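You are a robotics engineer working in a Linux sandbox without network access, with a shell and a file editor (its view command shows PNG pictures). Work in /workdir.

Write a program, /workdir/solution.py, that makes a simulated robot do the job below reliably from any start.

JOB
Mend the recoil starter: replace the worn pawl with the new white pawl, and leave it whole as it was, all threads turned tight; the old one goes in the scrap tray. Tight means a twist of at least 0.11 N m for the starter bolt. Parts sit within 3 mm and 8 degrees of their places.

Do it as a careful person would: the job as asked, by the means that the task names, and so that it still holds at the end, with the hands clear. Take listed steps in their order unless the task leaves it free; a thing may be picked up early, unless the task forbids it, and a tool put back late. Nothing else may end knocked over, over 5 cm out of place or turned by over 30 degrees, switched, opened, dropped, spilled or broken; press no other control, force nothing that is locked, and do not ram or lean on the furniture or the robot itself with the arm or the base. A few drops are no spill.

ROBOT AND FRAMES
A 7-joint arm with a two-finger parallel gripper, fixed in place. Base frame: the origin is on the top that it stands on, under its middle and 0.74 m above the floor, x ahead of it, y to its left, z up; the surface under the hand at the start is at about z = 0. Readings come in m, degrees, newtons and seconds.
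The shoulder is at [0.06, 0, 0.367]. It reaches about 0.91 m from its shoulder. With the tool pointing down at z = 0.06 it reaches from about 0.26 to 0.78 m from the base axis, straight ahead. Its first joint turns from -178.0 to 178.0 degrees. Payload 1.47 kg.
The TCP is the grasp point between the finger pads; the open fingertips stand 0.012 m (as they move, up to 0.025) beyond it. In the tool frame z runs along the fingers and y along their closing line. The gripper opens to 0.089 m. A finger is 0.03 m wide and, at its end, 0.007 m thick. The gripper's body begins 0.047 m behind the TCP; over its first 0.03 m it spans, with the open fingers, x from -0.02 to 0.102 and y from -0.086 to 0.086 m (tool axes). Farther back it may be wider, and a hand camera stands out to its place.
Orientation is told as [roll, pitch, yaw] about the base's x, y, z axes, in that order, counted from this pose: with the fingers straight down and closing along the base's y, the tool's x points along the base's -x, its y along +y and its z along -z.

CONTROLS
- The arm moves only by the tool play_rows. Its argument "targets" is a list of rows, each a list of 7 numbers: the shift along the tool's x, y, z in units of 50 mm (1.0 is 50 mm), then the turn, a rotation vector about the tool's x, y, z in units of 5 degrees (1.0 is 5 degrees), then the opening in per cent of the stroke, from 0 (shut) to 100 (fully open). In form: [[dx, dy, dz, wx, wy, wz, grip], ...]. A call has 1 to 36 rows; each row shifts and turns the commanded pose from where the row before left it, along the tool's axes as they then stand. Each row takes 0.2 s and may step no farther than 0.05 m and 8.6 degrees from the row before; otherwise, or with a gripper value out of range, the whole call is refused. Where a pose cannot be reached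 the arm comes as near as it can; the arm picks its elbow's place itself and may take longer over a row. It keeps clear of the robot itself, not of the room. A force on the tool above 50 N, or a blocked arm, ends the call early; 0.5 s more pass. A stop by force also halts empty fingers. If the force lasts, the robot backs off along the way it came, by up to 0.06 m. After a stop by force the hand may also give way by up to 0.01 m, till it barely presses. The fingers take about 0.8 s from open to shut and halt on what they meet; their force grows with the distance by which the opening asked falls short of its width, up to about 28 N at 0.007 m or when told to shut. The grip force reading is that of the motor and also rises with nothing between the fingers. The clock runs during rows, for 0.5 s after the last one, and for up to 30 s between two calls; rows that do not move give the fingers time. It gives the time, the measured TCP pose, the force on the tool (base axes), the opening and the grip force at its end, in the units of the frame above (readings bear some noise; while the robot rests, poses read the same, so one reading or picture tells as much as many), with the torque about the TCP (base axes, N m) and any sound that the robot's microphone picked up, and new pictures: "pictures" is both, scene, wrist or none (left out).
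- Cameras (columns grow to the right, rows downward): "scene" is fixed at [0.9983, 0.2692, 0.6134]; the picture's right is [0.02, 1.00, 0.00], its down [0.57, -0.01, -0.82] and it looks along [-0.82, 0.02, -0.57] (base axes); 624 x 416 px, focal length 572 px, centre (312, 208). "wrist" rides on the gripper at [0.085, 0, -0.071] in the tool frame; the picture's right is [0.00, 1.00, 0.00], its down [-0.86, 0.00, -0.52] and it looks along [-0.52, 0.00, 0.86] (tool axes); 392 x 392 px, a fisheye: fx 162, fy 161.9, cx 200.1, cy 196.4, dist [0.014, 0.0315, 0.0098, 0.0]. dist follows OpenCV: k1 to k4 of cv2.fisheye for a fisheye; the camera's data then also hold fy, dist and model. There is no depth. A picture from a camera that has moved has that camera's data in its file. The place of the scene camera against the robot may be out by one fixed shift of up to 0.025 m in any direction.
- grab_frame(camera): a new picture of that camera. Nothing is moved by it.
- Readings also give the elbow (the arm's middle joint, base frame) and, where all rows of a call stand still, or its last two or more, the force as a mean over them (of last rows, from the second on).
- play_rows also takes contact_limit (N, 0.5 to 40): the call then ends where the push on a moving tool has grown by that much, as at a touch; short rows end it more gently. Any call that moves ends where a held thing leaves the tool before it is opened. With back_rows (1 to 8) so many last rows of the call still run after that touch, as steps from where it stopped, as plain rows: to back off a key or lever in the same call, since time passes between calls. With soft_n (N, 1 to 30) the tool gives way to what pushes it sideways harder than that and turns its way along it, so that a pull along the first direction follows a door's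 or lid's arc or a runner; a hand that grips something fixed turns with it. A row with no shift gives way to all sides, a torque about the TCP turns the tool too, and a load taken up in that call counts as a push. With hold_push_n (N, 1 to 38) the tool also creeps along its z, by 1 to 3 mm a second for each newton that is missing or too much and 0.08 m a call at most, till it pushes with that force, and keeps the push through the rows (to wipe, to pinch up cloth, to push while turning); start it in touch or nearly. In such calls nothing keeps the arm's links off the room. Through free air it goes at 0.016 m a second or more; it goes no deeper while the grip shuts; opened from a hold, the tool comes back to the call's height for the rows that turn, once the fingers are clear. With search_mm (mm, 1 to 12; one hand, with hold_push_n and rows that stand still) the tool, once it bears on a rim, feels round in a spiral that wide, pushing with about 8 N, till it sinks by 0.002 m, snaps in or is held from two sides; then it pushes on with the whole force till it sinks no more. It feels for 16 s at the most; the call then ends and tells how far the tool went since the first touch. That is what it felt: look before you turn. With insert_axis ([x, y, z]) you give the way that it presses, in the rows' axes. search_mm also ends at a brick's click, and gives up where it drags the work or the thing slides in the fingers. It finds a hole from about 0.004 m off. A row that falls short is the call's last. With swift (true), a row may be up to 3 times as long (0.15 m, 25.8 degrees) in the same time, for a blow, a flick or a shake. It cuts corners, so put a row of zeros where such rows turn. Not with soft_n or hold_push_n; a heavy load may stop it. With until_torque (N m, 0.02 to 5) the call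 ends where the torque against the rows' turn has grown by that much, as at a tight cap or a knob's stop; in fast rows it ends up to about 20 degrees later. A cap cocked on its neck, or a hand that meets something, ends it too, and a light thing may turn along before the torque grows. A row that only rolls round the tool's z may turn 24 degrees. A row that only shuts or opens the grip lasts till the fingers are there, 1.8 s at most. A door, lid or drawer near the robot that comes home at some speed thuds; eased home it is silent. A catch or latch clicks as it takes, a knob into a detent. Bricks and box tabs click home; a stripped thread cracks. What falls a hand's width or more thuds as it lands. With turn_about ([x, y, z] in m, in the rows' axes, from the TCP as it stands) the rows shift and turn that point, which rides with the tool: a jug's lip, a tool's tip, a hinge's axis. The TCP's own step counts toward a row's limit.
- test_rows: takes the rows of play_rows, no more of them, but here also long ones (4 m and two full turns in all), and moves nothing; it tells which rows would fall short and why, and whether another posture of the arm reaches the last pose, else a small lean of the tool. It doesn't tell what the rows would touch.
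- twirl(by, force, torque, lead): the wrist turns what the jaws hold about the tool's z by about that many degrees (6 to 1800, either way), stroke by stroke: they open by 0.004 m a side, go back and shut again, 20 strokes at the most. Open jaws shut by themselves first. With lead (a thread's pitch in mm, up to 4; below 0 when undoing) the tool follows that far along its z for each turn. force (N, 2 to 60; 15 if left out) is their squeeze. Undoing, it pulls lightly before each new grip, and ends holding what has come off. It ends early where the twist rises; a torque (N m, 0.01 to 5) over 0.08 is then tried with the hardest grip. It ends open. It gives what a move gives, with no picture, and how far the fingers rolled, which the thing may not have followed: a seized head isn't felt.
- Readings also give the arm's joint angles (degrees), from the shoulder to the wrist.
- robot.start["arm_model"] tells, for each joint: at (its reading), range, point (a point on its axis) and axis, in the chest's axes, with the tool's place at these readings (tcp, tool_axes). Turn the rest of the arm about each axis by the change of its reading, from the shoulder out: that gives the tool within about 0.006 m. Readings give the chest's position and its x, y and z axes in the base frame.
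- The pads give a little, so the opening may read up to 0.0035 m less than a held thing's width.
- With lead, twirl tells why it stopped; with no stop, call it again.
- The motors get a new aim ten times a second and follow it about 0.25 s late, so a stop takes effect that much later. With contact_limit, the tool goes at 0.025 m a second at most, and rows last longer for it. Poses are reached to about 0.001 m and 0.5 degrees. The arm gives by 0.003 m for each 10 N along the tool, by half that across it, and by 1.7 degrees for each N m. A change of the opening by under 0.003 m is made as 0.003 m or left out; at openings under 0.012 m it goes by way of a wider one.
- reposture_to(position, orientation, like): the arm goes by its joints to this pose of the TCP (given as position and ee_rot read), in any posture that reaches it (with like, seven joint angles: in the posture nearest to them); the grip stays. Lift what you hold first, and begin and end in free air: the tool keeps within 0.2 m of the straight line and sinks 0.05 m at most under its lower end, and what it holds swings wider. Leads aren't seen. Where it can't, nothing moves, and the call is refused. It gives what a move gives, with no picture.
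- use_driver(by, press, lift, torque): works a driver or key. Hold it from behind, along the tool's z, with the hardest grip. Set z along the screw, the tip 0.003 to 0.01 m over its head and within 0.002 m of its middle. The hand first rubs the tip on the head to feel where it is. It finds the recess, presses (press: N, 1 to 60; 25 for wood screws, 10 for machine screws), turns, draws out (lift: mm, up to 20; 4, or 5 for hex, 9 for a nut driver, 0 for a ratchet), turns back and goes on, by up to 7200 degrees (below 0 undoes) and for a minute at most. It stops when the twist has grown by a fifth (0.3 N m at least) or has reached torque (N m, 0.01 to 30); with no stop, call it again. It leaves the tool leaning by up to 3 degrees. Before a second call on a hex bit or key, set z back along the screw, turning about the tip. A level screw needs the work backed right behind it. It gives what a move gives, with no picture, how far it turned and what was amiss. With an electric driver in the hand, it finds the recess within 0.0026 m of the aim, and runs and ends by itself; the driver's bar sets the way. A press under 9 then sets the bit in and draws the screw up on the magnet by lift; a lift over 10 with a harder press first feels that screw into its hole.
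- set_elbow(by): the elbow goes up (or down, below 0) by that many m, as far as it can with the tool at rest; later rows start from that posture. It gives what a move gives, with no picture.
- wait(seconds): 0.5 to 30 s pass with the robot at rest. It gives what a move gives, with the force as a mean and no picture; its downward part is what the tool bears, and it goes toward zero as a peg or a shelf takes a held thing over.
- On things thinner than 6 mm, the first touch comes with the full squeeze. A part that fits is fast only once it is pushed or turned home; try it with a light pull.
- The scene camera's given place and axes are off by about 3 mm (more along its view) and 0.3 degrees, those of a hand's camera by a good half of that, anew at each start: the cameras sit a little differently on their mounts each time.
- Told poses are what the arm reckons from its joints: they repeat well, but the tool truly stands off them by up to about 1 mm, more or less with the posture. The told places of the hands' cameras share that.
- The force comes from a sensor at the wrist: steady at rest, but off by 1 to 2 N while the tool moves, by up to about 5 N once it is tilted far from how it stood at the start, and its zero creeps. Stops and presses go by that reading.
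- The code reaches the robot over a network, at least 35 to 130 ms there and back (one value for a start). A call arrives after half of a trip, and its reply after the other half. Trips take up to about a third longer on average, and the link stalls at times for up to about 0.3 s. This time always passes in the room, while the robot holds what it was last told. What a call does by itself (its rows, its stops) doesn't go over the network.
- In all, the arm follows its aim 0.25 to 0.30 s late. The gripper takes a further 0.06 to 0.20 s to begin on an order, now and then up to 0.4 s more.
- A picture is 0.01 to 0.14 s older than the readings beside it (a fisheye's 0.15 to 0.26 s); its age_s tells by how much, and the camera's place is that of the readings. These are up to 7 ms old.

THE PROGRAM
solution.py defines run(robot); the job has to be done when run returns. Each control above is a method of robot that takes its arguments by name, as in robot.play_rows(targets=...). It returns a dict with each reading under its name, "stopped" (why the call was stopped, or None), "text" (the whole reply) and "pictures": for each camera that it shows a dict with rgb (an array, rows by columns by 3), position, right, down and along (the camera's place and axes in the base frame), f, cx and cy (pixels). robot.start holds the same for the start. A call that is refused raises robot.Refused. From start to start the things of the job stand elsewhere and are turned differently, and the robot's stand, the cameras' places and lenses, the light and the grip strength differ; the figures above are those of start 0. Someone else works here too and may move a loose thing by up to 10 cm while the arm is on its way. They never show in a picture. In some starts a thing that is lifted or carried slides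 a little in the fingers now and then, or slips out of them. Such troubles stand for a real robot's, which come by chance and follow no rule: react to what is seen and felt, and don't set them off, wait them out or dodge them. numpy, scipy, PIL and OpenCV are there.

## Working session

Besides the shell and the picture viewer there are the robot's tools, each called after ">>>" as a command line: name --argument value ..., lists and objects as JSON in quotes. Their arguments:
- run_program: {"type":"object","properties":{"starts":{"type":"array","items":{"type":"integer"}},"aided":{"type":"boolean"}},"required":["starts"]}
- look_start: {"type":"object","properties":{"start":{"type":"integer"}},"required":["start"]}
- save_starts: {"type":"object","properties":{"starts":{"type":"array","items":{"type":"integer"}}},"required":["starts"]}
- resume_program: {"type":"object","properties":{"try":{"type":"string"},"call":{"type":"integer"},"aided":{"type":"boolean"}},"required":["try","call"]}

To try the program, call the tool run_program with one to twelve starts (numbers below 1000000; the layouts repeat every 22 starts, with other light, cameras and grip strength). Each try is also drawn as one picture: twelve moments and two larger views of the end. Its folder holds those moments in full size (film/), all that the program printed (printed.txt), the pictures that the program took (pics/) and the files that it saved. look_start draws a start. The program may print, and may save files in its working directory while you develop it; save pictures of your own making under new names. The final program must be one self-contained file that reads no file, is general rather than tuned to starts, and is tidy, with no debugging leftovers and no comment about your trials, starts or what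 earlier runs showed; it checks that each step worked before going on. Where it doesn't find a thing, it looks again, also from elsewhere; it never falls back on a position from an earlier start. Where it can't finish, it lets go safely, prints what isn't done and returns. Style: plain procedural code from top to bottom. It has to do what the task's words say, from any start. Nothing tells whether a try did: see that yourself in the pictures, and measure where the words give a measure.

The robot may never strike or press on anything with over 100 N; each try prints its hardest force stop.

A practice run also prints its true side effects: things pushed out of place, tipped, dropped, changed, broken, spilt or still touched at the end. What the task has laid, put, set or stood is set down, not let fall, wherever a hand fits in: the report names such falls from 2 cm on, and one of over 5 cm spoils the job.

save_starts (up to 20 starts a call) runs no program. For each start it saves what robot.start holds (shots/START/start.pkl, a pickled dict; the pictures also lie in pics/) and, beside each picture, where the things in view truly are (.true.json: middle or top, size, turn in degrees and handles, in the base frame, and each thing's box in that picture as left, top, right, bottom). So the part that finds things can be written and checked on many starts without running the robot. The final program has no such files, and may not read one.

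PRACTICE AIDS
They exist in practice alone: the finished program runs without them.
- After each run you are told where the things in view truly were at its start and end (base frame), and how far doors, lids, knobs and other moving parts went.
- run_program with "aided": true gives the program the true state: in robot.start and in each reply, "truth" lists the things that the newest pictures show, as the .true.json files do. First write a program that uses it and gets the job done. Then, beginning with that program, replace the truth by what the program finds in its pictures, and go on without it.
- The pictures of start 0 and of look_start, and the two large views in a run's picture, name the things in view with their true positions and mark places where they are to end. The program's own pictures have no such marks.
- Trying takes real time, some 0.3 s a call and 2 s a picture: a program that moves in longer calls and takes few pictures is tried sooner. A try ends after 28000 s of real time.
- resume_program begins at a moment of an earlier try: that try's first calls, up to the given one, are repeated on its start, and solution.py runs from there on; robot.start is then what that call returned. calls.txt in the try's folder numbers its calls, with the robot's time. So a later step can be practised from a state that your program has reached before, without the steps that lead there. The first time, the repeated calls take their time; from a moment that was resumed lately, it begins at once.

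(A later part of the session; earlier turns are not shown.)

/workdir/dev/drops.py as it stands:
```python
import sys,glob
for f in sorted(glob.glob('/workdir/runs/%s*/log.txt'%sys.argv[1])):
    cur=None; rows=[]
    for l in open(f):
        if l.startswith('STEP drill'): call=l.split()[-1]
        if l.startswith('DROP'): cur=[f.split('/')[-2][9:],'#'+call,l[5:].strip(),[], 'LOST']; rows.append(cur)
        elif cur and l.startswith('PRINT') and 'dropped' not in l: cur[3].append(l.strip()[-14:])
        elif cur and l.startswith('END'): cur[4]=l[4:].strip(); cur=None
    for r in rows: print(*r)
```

>>> run_program --starts '[2645,2641,2660,2662,2665,2668]' --aided true

```text
start 2645: the program ran to its end; ended at 1778 s after 784 calls; force stops 0; side effects: st housing is still touched; picture: runs/091_start2645/film.png
truly, at the start (base frame, m): recoil starter middle [0.232, 0.251, 0.031], turned 1.0 degrees; white pawl middle [0.371, 0.406, 0.011], turned -60.0 degrees; guide plate middle [0.224, 0.251, 0.051], turned 1.0 degrees; brake washer middle [0.224, 0.251, 0.059], turned 1.0 degrees; starter bolt middle [0.224, 0.251, 0.057], turned 1.0 degrees; scrap top [0.437, 0.547, 0.004], turned 35.0 degrees; starter leaflet middle [0.123, 0.612, 0.133], turned 35.0 degrees; pawl block middle [0.493, 0.416, 0.008], turned 35.0 degrees; scrap tray middle [0.437, 0.547, 0.015], turned 35.0 degrees
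truly, at the end (base frame, m): recoil starter middle [0.231, 0.251, 0.031], turned 4.0 degrees; white pawl middle [0.139, 0.282, 0.007], turned 124.0 degrees; guide plate middle [0.222, 0.251, 0.051], turned 4.0 degrees; brake washer middle [0.222, 0.251, 0.059], turned 4.0 degrees; starter bolt middle [0.222, 0.251, 0.057], turned 4.0 degrees; worn pawl middle [0.251, 0.265, 0.032], turned 4.0 degrees; scrap top [0.437, 0.547, 0.004], turned 35.0 degrees; starter leaflet middle [0.123, 0.612, 0.133], turned 35.0 degrees; pawl block middle [0.493, 0.416, 0.008], turned 35.0 degrees; scrap tray middle [0.437, 0.547, 0.015], turned 35.0 degrees; length of timber middle [-0.252, 0.259, 0.019], turned 122.0 degrees
[0, 0, 0, 0, 1, 13]

start 2641: the program ran to its end; ended at 2055 s after 847 calls; force stops 0; side effects: none; picture: runs/091_start2641/film.png
truly, at the start (base frame, m): recoil starter middle [0.483, 0.21, 0.031], turned 112.0 degrees; white pawl middle [0.283, 0.196, 0.011], turned 94.0 degrees; guide plate middle [0.486, 0.203, 0.051], turned 112.0 degrees; brake washer middle [0.486, 0.203, 0.059], turned 112.0 degrees; starter bolt middle [0.486, 0.203, 0.057], turned 112.0 degrees; worn pawl middle [0.464, 0.225, 0.032], turned 112.0 degrees; scrap top [0.211, 0.287, 0.004], turned -28.0 degrees; scrap tray middle [0.211, 0.287, 0.015], turned -28.0 degrees; pawl block middle [0.079, 0.278, 0.008], turned 177.0 degrees; starter leaflet middle [0.471, -0.056, 0.133], turned 175.0 degrees
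truly, at the end (base frame, m): recoil starter middle [0.492, 0.211, 0.031], turned 106.0 degrees; white pawl middle [0.514, 0.179, 0.032], turned -74.0 degrees; white pawl middle [0.555, 0.264, 0.005], turned 104.0 degrees; guide plate middle [0.495, 0.203, 0.051], turned 106.0 degrees; brake washer middle [0.495, 0.203, 0.059], turned 106.0 degrees; starter bolt middle [0.495, 0.203, 0.057], turned 106.0 degrees; worn pawl middle [0.475, 0.228, 0.032], turned 107.0 degrees; scrap top [0.211, 0.287, 0.004], turned -28.0 degrees; length of timber middle [0.765, -0.053, 0.019], turned -96.0 degrees; starter leaflet middle [0.471, -0.056, 0.133], turned 175.0 degrees
CRASH KeyError('lost')

start 2660: the program ran to its end; ended at 1086 s after 507 calls; force stops 0; side effects: none; picture: runs/091_start2660/film.png
truly, at the start (base frame, m): recoil starter middle [0.283, 0.202, 0.031], turned -34.0 degrees; white pawl middle [0.246, 0.213, 0.032], turned 146.0 degrees; white pawl middle [0.667, 0.177, 0.011], turned -110.0 degrees; guide plate middle [0.276, 0.207, 0.051], turned -34.0 degrees; brake washer middle [0.276, 0.207, 0.059], turned -34.0 degrees; starter bolt middle [0.276, 0.207, 0.057], turned -34.0 degrees; worn pawl middle [0.307, 0.2, 0.032], turned -34.0 degrees; scrap top [0.627, 0.297, 0.004], turned 8.0 degrees; pawl block middle [0.617, 0.154, 0.008], turned 8.0 degrees
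truly, at the end (base frame, m): recoil starter middle [0.283, 0.203, 0.031], turned -34.0 degrees; white pawl middle [0.519, 0.114, 0.005], turned 89.0 degrees; guide plate middle [0.276, 0.207, 0.051], turned -34.0 degrees; brake washer middle [0.276, 0.207, 0.059], turned -34.0 degrees; starter bolt middle [0.276, 0.207, 0.057], turned -34.0 degrees; worn pawl middle [0.307, 0.201, 0.032], turned -34.0 degrees; scrap top [0.627, 0.297, 0.004], turned 8.0 degrees; pawl block middle [0.617, 0.154, 0.008], turned 8.0 degrees; scrap tray middle [0.627, 0.297, 0.015], turned 8.0 degrees
[2, 0, 0, 0, 0, 0, 0, 0]

start 2662: the program ran to its end; ended at 1180 s after 545 calls; force stops 0; side effects: none; picture: runs/091_start2662/film.png
truly, at the start (base frame, m): recoil starter middle [0.244, 0.237, 0.031], turned 45.0 degrees; white pawl middle [0.332, 0.476, 0.011], turned 60.0 degrees; guide plate middle [0.238, 0.231, 0.051], turned 45.0 degrees; brake washer middle [0.238, 0.231, 0.059], turned 45.0 degrees; starter bolt middle [0.238, 0.231, 0.057], turned 45.0 degrees; worn pawl middle [0.25, 0.26, 0.032], turned 45.0 degrees; scrap top [0.435, 0.513, 0.004], turned 36.0 degrees; starter leaflet middle [0.116, 0.506, 0.133], turned 37.0 degrees; length of timber middle [-0.251, 0.217, 0.019], turned 123.0 degrees
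truly, at the end (base frame, m): recoil starter middle [0.216, 0.302, 0.031], turned 115.0 degrees; white pawl middle [0.421, 0.325, 0.005], turned 43.0 degrees; scrap top [0.435, 0.513, 0.004], turned 36.0 degrees; pawl block middle [0.492, 0.382, 0.008], turned 36.0 degrees; scrap tray middle [0.435, 0.513, 0.015], turned 36.0 degrees; starter leaflet middle [0.116, 0.506, 0.133], turned 37.0 degrees
[0, 0, 0, 0, 0, 1, 0, 1]

start 2665: the program ran to its end; ended at 1334 s after 626 calls; force stops 0; side effects: none; picture: runs/091_start2665/film.png
truly, at the start (base frame, m): recoil starter middle [0.409, 0.254, 0.031], turned 164.0 degrees; white pawl middle [0.37, 0.124, 0.011], turned 69.0 degrees; guide plate middle [0.417, 0.251, 0.051], turned 164.0 degrees; brake washer middle [0.417, 0.251, 0.059], turned 164.0 degrees; starter bolt middle [0.417, 0.251, 0.057], turned 164.0 degrees; worn pawl middle [0.386, 0.248, 0.032], turned 164.0 degrees; scrap top [0.182, 0.207, 0.004], turned 88.0 degrees; pawl block middle [0.077, 0.26, 0.008], turned 177.0 degrees; scrap tray middle [0.182, 0.207, 0.015], turned 88.0 degrees
truly, at the end (base frame, m): recoil starter middle [0.405, 0.261, 0.031], turned 164.0 degrees; white pawl middle [0.634, 0.192, 0.005], turned -162.0 degrees; guide plate middle [0.413, 0.259, 0.051], turned 164.0 degrees; brake washer middle [0.413, 0.259, 0.059], turned 164.0 degrees; starter bolt middle [0.413, 0.259, 0.057], turned 164.0 degrees; scrap top [0.182, 0.207, 0.004], turned 88.0 degrees; length of timber middle [0.758, -0.081, 0.019], turned -96.0 degrees; starter leaflet middle [0.39, -0.128, 0.133], turned 160.0 degrees
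[4, 1, 0, 0, 0, 0, 0, 2]

start 2668: the program ran to its end; ended at 1955 s after 853 calls; force stops 0; side effects: none; picture: runs/091_start2668/film.png
truly, at the start (base frame, m): recoil starter middle [0.295, 0.364, 0.031], turned -8.0 degrees; white pawl middle [0.602, 0.495, 0.011], turned 87.0 degrees; guide plate middle [0.287, 0.366, 0.051], turned -8.0 degrees; brake washer middle [0.287, 0.366, 0.059], turned -8.0 degrees; starter bolt middle [0.287, 0.366, 0.057], turned -8.0 degrees; worn pawl middle [0.317, 0.373, 0.032], turned -8.0 degrees; scrap top [0.445, 0.586, 0.004], turned 37.0 degrees; starter leaflet middle [0.007, 0.49, 0.133], turned 32.0 degrees; pawl block middle [0.504, 0.456, 0.008], turned 37.0 degrees; scrap tray middle [0.445, 0.586, 0.015], turned 37.0 degrees
truly, at the end (base frame, m): recoil starter middle [0.295, 0.365, 0.031], turned -8.0 degrees; white pawl middle [0.243, 0.214, 0.006], turned -132.0 degrees; guide plate middle [0.287, 0.366, 0.051], turned -8.0 degrees; brake washer middle [0.287, 0.366, 0.059], turned -8.0 degrees; starter bolt middle [0.287, 0.366, 0.057], turned -8.0 degrees; worn pawl middle [0.317, 0.374, 0.032], turned -8.0 degrees; scrap top [0.445, 0.586, 0.004], turned 37.0 degrees; pawl block middle [0.504, 0.456, 0.008], turned 37.0 degrees; starter leaflet middle [0.007, 0.49, 0.133], turned 32.0 degrees; scrap tray middle [0.445, 0.586, 0.015], turned 37.0 degrees
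[0, 0, 0, 10, 0, 6, 2, 0]
```

```bash
cd /workdir && cp keep/v8.py solution.py; python3 dev/drops.py 091 | grep -v "\[\] True" | cut -c1-330; python3 dev/drops.py 091 | wc -l; tail -40 runs/091_start2645/log.txt | cut -c1-200
```

```text
2641 #134 r 0.107 -> 0.090 z 0.005 tilt 90 ['eside the pawl', 'eside the pawl', 'eside the pawl', 'eside the pawl', 'eside the pawl', 'eside the pawl', 'eside the pawl', 'eside the pawl', 'eside the pawl', 'eside the pawl', 'not to be seen', 'not to be seen', 'not to be seen'] LOST
2645 #210 r 0.111 -> 0.113 z 0.005 tilt 90 ['eside the pawl'] True 1
2645 #277 r 0.103 -> 0.090 z 0.007 tilt 22 ['eside the pawl', 'eside the pawl', 'eside the pawl', 'in the fingers', 'in the fingers', 'eside the pawl', 'eside the pawl', 'eside the pawl', 'eside the pawl', 'eside the pawl', 'eside the pawl', 'eside the pawl', 'eside the pawl'] False 13
2660 #47 r 0.102 -> 0.102 z 0.006 tilt 90 ['eside the pawl', 'eside the pawl'] True 2
2662 #323 r 0.098 -> 0.090 z 0.011 tilt 180 ['eside the pawl'] True 1
2662 #472 r 0.106 -> 0.142 z 0.005 tilt 90 ['in the fingers'] True 1
2665 #29 r 0.103 -> 0.088 z 0.005 tilt 90 ['eside the pawl', 'eside the pawl', 'e measured one', 'eside the pawl'] True 4
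2665 #227 r 0.102 -> 0.124 z 0.006 tilt 90 ['in the fingers'] True 1
2665 #524 r 0.104 -> 0.104 z 0.005 tilt 90 ['eside the pawl', 'eside the pawl'] True 2
2668 #176 r 0.109 -> 0.084 z 0.005 tilt 90 ['eside the pawl', 'eside the pawl', 'eside the pawl', 'eside the pawl', 'eside the pawl', 'eside the pawl', 'eside the pawl', 'eside the pawl', 'eside the pawl', 'eside the pawl'] True 10
2668 #493 r 0.098 -> 0.091 z 0.005 tilt 90 ['eside the pawl', 'eside the pawl', 'eside the pawl', 'eside the pawl', 'eside the pawl', 'eside the pawl'] True 6
2668 #709 r 0.099 -> 0.097 z 0.006 tilt 90 ['eside the pawl', 'eside the pawl'] True 2
39
   = locate [  0.14     0.2794   0.0107 129.3091 180.    ]
    #759 set_opening 1714.3 [0.1125, 0.3169, 0.1287] [-159.7   -0. ] err [-0.2  0.4 -0.3] F [0.0, 0.0, 0.0] M -0.01 w 0.0 q [70, -2, 10, 160, 0, 23, -120] 
    #760 play 1718.5 [0.137, 0.2857, 0.1049] [134. -20.] err [ 0.6  0.  -0.1] F [0.0, -0.2, 0.2] M 0.0 w 0.0 q [61, 7, 21, 152, -30, 38, -25] 
    #761 play[8] 1720.5 [0.1361, 0.286, 0.0898] [134. -20.] err [-0.2  0.3  0.4] F [0.1, 0.5, 0.5] M -0.02 w 0.0 q [62, 10, 20, 152, -34, 36, -22] 
    #762 play[3] 1726.6 [0.1368, 0.286, 0.0521] [134. -20.] err [0.4 0.3 0.1] F [0.2, 0.0, 0.9] M -0.03 w 0.0 q [66, 19, 13, 150, -43, 31, -14] stopped in row 28: the force on the tool changed by as m
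#762 bear_down 4
    #763 play 1728.4 [0.1369, 0.2859, 0.0518] [134. -20.] err [0.4 0.1 0.8] F [0.5, -0.4, 2.9] M -0.03 w 0.0 q [66, 19, 13, 150, -43, 31, -14] 
    #764 play[8] 1731.7 [0.1167, 0.3205, 0.05] [134. -20.] err [ 0.2  0.1 -0.8] F [0.2, -0.1, 0.2] M -0.03 w 0.0 q [68, 23, 16, 143, -40, 35, -14] 
    #765 play 1733.3 [0.1164, 0.3201, 0.0903] [134. -20.] err [-0.1 -0.3 -0.5] F [0.3, 0.2, -0.2] M -0.02 w 0.0 q [66, 15, 20, 145, -32, 39, -20] 
    #766 set_opening 1734.9 [0.1165, 0.3203, 0.0902] [134. -20.] err [ 0.  -0.1 -0.6] F [0.2, 0.2, -0.2] M -0.02 w 0.0887 q [66, 15, 20, 145, -32, 39, -20] 
#766 locate pawl
    #767 play 1737.6 [0.1833, 0.2466, 0.1289] [138.9  -0. ] err [-0.1 -0.1 -0.1] F [0.0, 0.1, -0.3] M -0.01 w 0.0887 q [57, -10, 7, 168, 3, 22, -77] 
    #769 play 1739.7 [0.1343, 0.321, 0.1285] [166.4  -0. ] err [-0.1 -0.4 -0.4] F [0.0, -0.1, -0.3] M -0.01 w 0.0887 q [64, -1, 13, 158, 0, 23, -90] 
    #771 play 1741.3 [0.1367, 0.2664, 0.1288] [-178.2    0. ] err [-0.   0.2 -0.2] F [0.5, 0.1, -0.1] M 0.0 w 0.0887 q [65, -10, 10, 168, 5, 22, -111] 
#772 spot_fallen pawl . [  0.14     0.2794   0.0107 129.3091 180.    ] .
    T white pawl [0.194, 0.237, 0.032] -176.0 0 [0.022, 0.043]
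    T white pawl [0.139, 0.282, 0.007] 124.0 22 [-0.01, 0.024]
   = spot_fallen ([  0.1403   0.2793   0.0093 131.6768 180.    ], 0.4588)
    #773 play 1751.3 [0.1935, 0.3412, 0.1286] [-173.5   -0. ] err [-0.1  0.2 -0.3] F [0.4, 0.4, -0.1] M -0.01 w 0.0887 q [61, 5, 8, 151, -1, 24, -117] 
    #775 play 1753.4 [0.1022, 0.3662, 0.1285] [-145.   -0.] err [ 0.1 -0.3 -0.4] F [0.0, -0.3, 0.3] M -0.02 w 0.0887 q [66, 5, 17, 150, -4, 24, -129] 
    #777 play 1755.2 [0.1476, 0.3122, 0.1284] [-140.   -0.] err [-0.  -0.4 -0.5] F [0.0, 0.3, -0.3] M -0.01 w 0.0887 q [60, -2, 14, 159, 1, 22, -147] 
#778 spot_fallen pawl . [  0.1403   0.2793   0.0093 131.6768 180.    ] .
    T white pawl [0.194, 0.237, 0.032] -176.0 0 [0.022, 0.043]
    T white pawl [0.139, 0.282, 0.007] 124.0 22 [-0.01, 0.024]
   = spot_fallen ([  0.1403   0.2794   0.0091 130.1774 180.    ], 0.5331)
   = locate [  0.1403   0.2794   0.0091 130.1774 180.    ]
#778 hover starter <lambda>
    #779 play 1764.4 [0.1476, 0.3122, 0.1284] [-140.   -0.] err [-0.  -0.4 -0.5] F [0.0, 0.4, -0.4] M -0.01 w 0.0887 q [60, -2, 14, 159, 1, 22, -147] 
   = hover [  0.2221   0.2506  -0.0008 363.8322   0.    ]
    #781 set_opening 1766.4 [0.1476, 0.3122, 0.1283] [-140.   -0.] err [-0.  -0.4 -0.6] F [0.0, 0.4, -0.3] M 0.0 w 0.0239 q [60, -2, 14, 159, 1, 22, -147] 
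    #782 play 1772.6 [0.1479, 0.286, 0.1048] [40.2  0. ] err [-0.   0.1 -0.1] F [-0.2, 0.1, 0.1] M 0.01 w 0.0239 q [52, 0, 21, 164, -1, 16, 33] 
    #783 play[8] 1776.0 [0.1481, 0.2859, 0.066] [40.2  0. ] err [0.2 0.  0.6] F [0.2, -0.3, -0.1] M 0.0 w 0.0239 q [57, 12, 11, 162, -19, 7, 46] 
#783 take pawl [  0.1403   0.2794   0.0091 130.1774 180.    ] [  0.1479   0.2858   0.0303 400.1774   0.    ] 0.0120
#783 come_down pawl [  0.1479   0.2858   0.0303 400.1774   0.    ]
    #784 play[4] 1777.6 [0.1479, 0.2857, 0.055] [40.2  0. ] err [-0.  -0.1  0.4] F [0.0, 0.1, 1.2] M -0.02 w 0.0239 q [61, 15, 7, 161, -22, 5, 49] stopped in row 6: the force on the tool changed by as
PRINT Trying again: the fingers do not come down beside the pawl
    T recoil starter [0.231, 0.251, 0.031] 4.0 0 [0.0, 0.061]
    T white pawl [0.194, 0.237, 0.032] -176.0 0 [0.022, 0.043]
    T white pawl [0.139, 0.282, 0.007] 124.0 22 [-0.01, 0.024]
END False 13
```

View /workdir/runs/091_start2645/film.png

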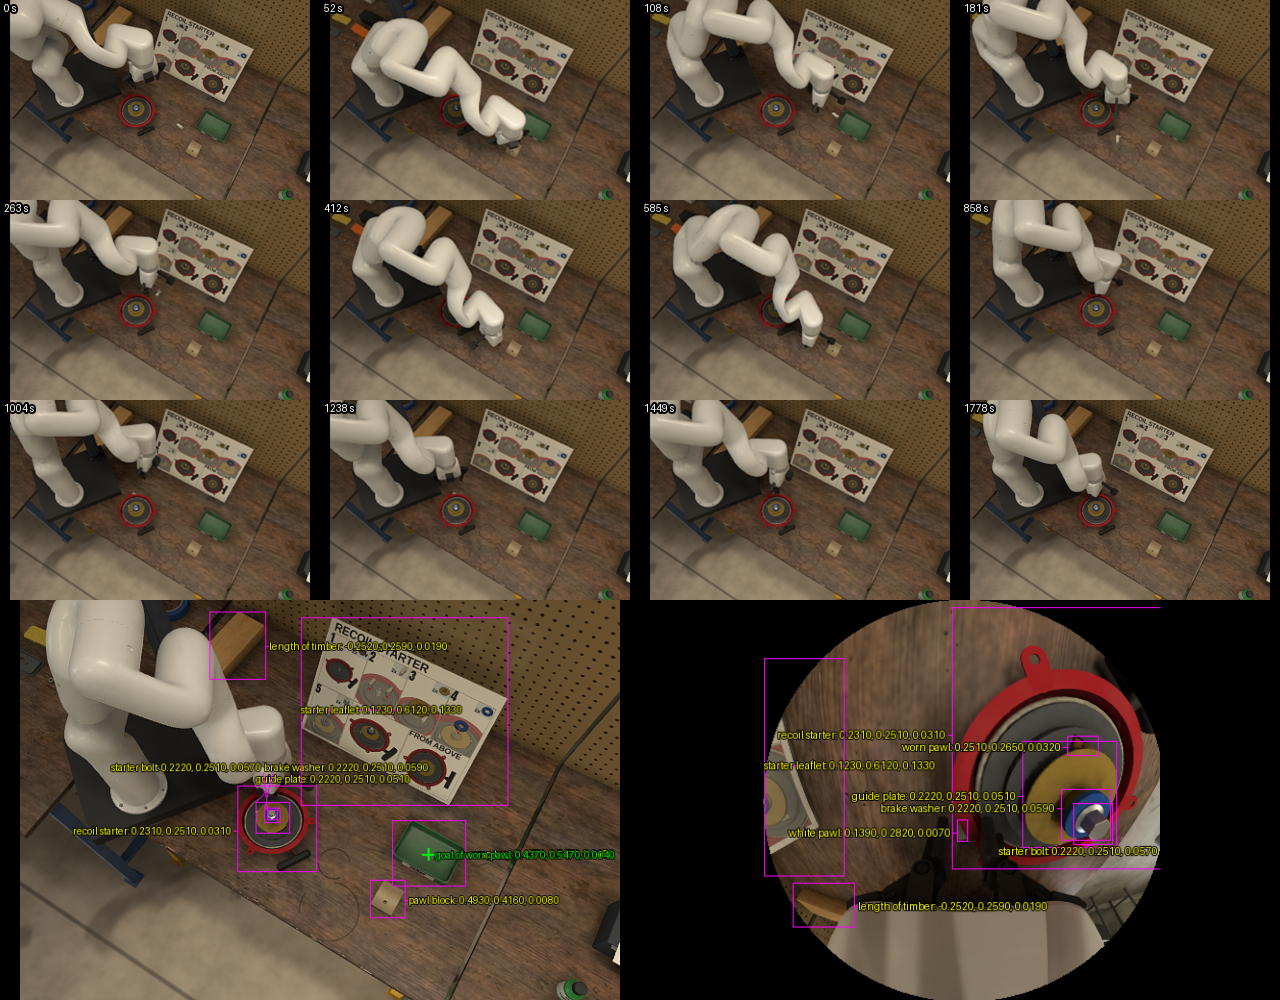

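```bash
cd /workdir && grep -n "T recoil\|^DROP\|PRINT\|^END" runs/091_start2662/log.txt | cut -c1-140; grep -n -B4 "measured one" runs/091_start2665/log.txt | cut -c1-260
```

```text
24:    T recoil starter [0.244, 0.237, 0.031] 45.0 0 [0.0, 0.061]
49:DROP r 0.108 -> 0.152 z 0.006 tilt 90
50:PRINT Trying again: dropped
103:    T recoil starter [0.244, 0.237, 0.031] 45.0 0 [0.0, 0.061]
106:END True 0
124:DROP r 0.098 -> 0.152 z 0.011 tilt 180
125:PRINT Trying again: dropped
175:    T recoil starter [0.244, 0.237, 0.031] 45.0 0 [0.0, 0.061]
177:END True 0
195:DROP r 0.113 -> 0.207 z 0.005 tilt 90
196:PRINT Trying again: dropped
264:    T recoil starter [0.244, 0.237, 0.031] 45.0 0 [0.0, 0.061]
266:END True 0
284:DROP r 0.101 -> 0.139 z 0.005 tilt 90
285:PRINT Trying again: dropped
336:    T recoil starter [0.244, 0.237, 0.031] 45.0 0 [0.0, 0.061]
338:END True 0
356:DROP r 0.110 -> 0.100 z 0.011 tilt 180
357:PRINT Trying again: dropped
450:    T recoil starter [0.244, 0.235, 0.031] 45.0 0 [0.0, 0.061]
452:END True 0
470:DROP r 0.098 -> 0.090 z 0.011 tilt 180
471:PRINT Trying again: dropped
523:PRINT Trying again: the fingers do not come down beside the pawl
590:    T recoil starter [0.216, 0.302, 0.031] 115.0 0 [0.0, 0.061]
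593:END True 1
611:DROP r 0.097 -> 0.119 z 0.006 tilt 90
612:PRINT Trying again: dropped
674:    T recoil starter [0.216, 0.302, 0.031] 115.0 0 [0.0, 0.061]
677:END True 0
695:DROP r 0.106 -> 0.142 z 0.005 tilt 90
696:PRINT Trying again: dropped
740:PRINT Trying again: the pawl is not in the fingers
791:    T recoil starter [0.216, 0.302, 0.031] 115.0 0 [0.0, 0.061]
794:END True 1
178-    #151 play 343.3 [0.3794, 0.1799, 0.1289] [-42.3  -0. ] err [-0.3  0.1 -0.1] F [0.1, 0.2, -0.1] M 0.01 w 0.0885 q [8, 5, 21, 150, -4, 25, 75] 
179-   = hover [  0.4166   0.2514  -0.0004 163.7274   0.    ]
180-    #153 set_opening 344.8 [0.3793, 0.1799, 0.1289] [-42.3  -0. ] err [-0.4  0.1 -0.1] F [0.1, 0.2, 0.0] M 0.0 w 0.0484 q [8, 5, 21, 150, -4, 25, 75] 
181-    #154 play 350.6 [0.4111, 0.167, 0.1302] [55.2 36.2] err [-0.  0.  1.] F [0.0, 0.4, 0.0] M 0.01 w 0.0484 q [-60, 47, 81, 162, 44, -28, -97] stopped in row 21: the arm was blocked (forearm on something outside);
182:PRINT Trying again: the arm was stopped on its way: stopped in row 21: the arm was blocked (forearm on something outside); the commanded pose is now the measured one
```

```bash
cd /workdir && sed -n 464,560p runs/091_start2662/log.txt | grep -v "^    T white\|spot_fallen" | cut -c1-170 | grep -n "hover\|locate\|DROP\|stopped\|F \[-\?[2-9]\|, -\?[2-9]\.[0-9], -\?[0-9.]*\] M"; sed -n 182,200p runs/091_start2665/log.txt | cut -c1-170; grep -i "force\|hard" runs/091_start2665/*.txt | grep -v "^runs/091_start2665/log\|calls.txt" | head -3
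```

```text
7:DROP r 0.098 -> 0.090 z 0.011 tilt 180
13:#339 locate pawl
20:   = locate [  0.3281   0.2228   0.0054 166.7461 180.    ]
21:#351 hover starter <lambda>
23:   = hover [  0.2389   0.2287   0.0004 405.6771   0.    ]
37:    #362 play[3] 792.8 [0.2656, 0.4049, 0.0428] [61.8 -0. ] err [0.1 0.2 0.6] F [0.4, -0.1, -0.2] M 0.02 w 0.0068 q [44, 33, 16, 129, -25, 21, 20] stopped in row 13: the 
51:    #370 play[3] 808.2 [0.2651, 0.3888, 0.055] [122.5  -0. ] err [0.5 0.6 0.2] F [-0.1, -0.4, 0.8] M 0.03 w 0.0241 q [33, 31, 26, 132, -36, 23, -34] stopped in row 6: the
57:#372 locate pawl
61:   = locate [  0.2669   0.3842   0.0083 212.6085 180.    ]
62:#378 hover starter <lambda>
76:   = hover [  0.2199   0.2949   0.     354.9294   0.    ]
PRINT Trying again: the arm was stopped on its way: stopped in row 21: the arm was blocked (forearm on something outside); the commanded pose is now the measured one
#154 free_hand
    #155 play[8] 351.8 [0.4109, 0.1669, 0.1409] [55.2 36.2] err [-0.2 -0.1  0.8] F [-0.2, 0.4, -0.1] M -0.01 w 0.0488 q [-63, 44, 84, 162, 46, -26, -97] 
#155 gather pawl
    #156 set_opening 353.1 [0.411, 0.1669, 0.1408] [55.2 36.2] err [-0.1 -0.1  0.7] F [-0.1, 0.2, -0.1] M 0.0 w 0.0889 q [-63, 44, 84, 162, 46, -26, -97] 
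#156 locate pawl
    #157 play 356.9 [0.48, 0.0243, 0.1824] [43.3  0. ] err [ 0.6  0.7 -0. ] F [0.5, 0.4, -0.1] M 0.0 w 0.0885 q [-62, 10, 65, 138, -16, 38, -29] 
REPOSTURE [-62.  10.  65. 138. -16.  38. -29.] [-19.   5.  22. 138.  -4.  37. -37.] None dev xy 4 z -7..2
    #159 play 361.5 [0.3058, 0.0141, 0.129] [43.2  0. ] err [ 0.2  0.3 -0. ] F [0.3, 0.2, -0.3] M 0.0 w 0.0885 q [-12, -17, 20, 174, 14, 23, -49] 
    #161 play 363.4 [0.3779, 0.0048, 0.1287] [38.7 -0. ] err [-0.1 -0.4 -0.3] F [0.1, 0.2, -0.3] M 0.01 w 0.0885 q [-20, -3, 21, 160, 2, 23, -40] 
    #163 play 365.5 [0.3635, 0.0661, 0.1286] [50.2 -0. ] err [ 0.2 -0.2 -0.3] F [0.4, 0.3, 0.1] M 0.01 w 0.0889 q [-13, -4, 26, 161, 4, 23, -41] 
REPOSTURE [-13.  -4.  26. 161.   4.  23. -41.] [ 10.  -4.   2. 161.  -0.  23. -38.] None dev xy 1 z -1..0
#165 spot_fallen pawl . [  0.4129   0.1602   0.0067 235.1378   0.    ] .
    T white pawl [0.416, 0.164, 0.005] 146.0 90 [-0.002, 0.013]
   = spot_fallen ([ 0.4103  0.1618  0.0169 53.8628  0.    ], 0.4683)
    #166 play 378.1 [0.3051, 0.0168, 0.1292] [24.  0.] err [-0.   0.2  0.2] F [0.4, 0.2, -0.2] M 0.0 w 0.0889 q [3, -16, 1, 174, 1, 22, -21] 
    #168 play 380.0 [0.375, 0.0505, 0.1287] [28. -0.] err [-0.2  0.3 -0.3] F [0.1, 0.2, -0.2] M 0.0 w 0.0885 q [6, -2, 3, 160, 0, 23, -19] 
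    #170 play 381.9 [0.3301, 0.0622, 0.129] [51.7  0. ] err [-0.1 -0.1  0. ] F [0.3, 0.3, 0.0] M 0.01 w 0.0889 q [10, -10, 3, 168, 1, 22, -40] 
#171 spot_fallen pawl . [ 0.4103  0.1618  0.0169 53.8628  0.    ] .
```

```bash
cd /workdir && sed -n 487,515p runs/091_start2662/log.txt | cut -c1-150
```

```text
#351 spot_fallen pawl . [  0.3296   0.2238   0.0052 168.5582 180.    ] .
    T white pawl [0.227, 0.201, 0.032] -132.0 0 [0.022, 0.043]
    T white pawl [0.328, 0.223, 0.011] -15.0 180 [0.0, 0.022]
   = spot_fallen ([  0.3281   0.2228   0.0054 166.7461 180.    ], 0.6841)
   = locate [  0.3281   0.2228   0.0054 166.7461 180.    ]
#351 hover starter <lambda>
    #352 play 768.1 [0.4422, 0.2736, 0.1287] [-93.4   0. ] err [ 0.2 -0.4 -0.3] F [0.3, -0.1, 0.0] M 0.02 w 0.0889 q [39, 20, -3, 128, 2, 32, 127] 
   = hover [  0.2389   0.2287   0.0004 405.6771   0.    ]
    #354 set_opening 770.5 [0.4422, 0.2736, 0.1287] [-93.4   0. ] err [ 0.2 -0.4 -0.3] F [0.3, 0.0, -0.1] M 0.02 w 0.0187 q [39, 20, -3, 128, 2, 32, 1
    #355 play 774.9 [0.3424, 0.2382, 0.1053] [16.7 -0. ] err [0.  0.2 0.3] F [0.2, -0.2, 0.0] M 0.02 w 0.0187 q [26, 10, 13, 150, -7, 20, 28] 
    #356 play[8] 777.8 [0.3424, 0.2378, 0.0732] [16.7  0. ] err [ 0.  -0.1  0.1] F [0.4, 0.0, 0.1] M 0.02 w 0.0187 q [29, 17, 9, 149, -11, 15, 32] 
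#356 take pawl [  0.3281   0.2228   0.0054 166.7461 180.    ] [  0.3424   0.2379   0.0381 376.7461   0.    ] 0.0070
#356 come_down pawl [  0.3424   0.2379   0.0381 376.7461   0.    ]
    #357 play[4] 780.9 [0.3425, 0.2378, 0.0385] [16.7  0. ] err [ 0.1 -0.1  0.4] F [0.6, 0.0, 0.1] M 0.02 w 0.0187 q [32, 24, 5, 147, -15, 9, 34] 
#357 shut_on pawl [  0.3281   0.2228   0.0054 166.7461 180.    ] 0.0070
    #358 set_opening 782.1 [0.3423, 0.2378, 0.0384] [16.7  0. ] err [-0.1 -0.1  0.3] F [0.6, 0.0, 0.2] M 0.02 w 0.0068 q [32, 24, 5, 147, -15, 9, 34] 
    #359 play[5] 783.4 [0.3426, 0.2376, 0.0535] [16.7  0. ] err [ 0.2 -0.3  0.3] F [0.4, -0.1, -0.1] M 0.02 w 0.0068 q [30, 21, 7, 148, -13, 11, 34] 
#359 park
#359 set_down [ 0.2654  0.4046  0.039  61.7883  0.    ]
    #360 play 786.7 [0.2654, 0.4049, 0.0893] [61.8  0. ] err [-0.   0.2  0.1] F [0.2, -0.2, -2.7] M 0.01 w 0.0068 q [40, 25, 22, 131, -20, 26, 16] 
    #361 play[8] 789.6 [0.2661, 0.4052, 0.0593] [61.8 -0. ] err [0.6 0.5 0.1] F [0.7, 0.7, -2.2] M 0.05 w 0.0068 q [42, 30, 18, 130, -24, 23, 18] 
    #362 play[3] 792.8 [0.2656, 0.4049, 0.0428] [61.8 -0. ] err [0.1 0.2 0.6] F [0.4, -0.1, -0.2] M 0.02 w 0.0068 q [44, 33, 16, 129, -25, 21, 20] sto
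#362 let_go
    #363 set_opening 793.8 [0.2656, 0.4049, 0.0428] [61.8 -0. ] err [0.1 0.2 0.6] F [0.3, -0.2, -0.1] M 0.02 w 0.0187 q [44, 33, 16, 129, -25, 21, 20]
    #364 play 795.1 [0.2653, 0.4047, 0.0676] [61.8 -0. ] err [-0.2 -0.   0.4] F [0.4, -0.1, -0.1] M 0.02 w 0.0187 q [42, 29, 19, 130, -23, 24, 18] 
#364 find pawl
    #365 play 797.8 [0.2261, 0.3089, 0.0996] [61.8  0. ] err [ 0.2 -0.3  0.6] F [0.2, -0.2, -0.1] M 0.02 w 0.0187 q [33, 10, 26, 153, -14, 19, 10] 
#366 recognise pawl . [   0.266     0.3841    0.006  -148.254  -179.6901] 0.1400
   = recognise [  0.2666   0.3848   0.006  212.5258 180.    ]
```

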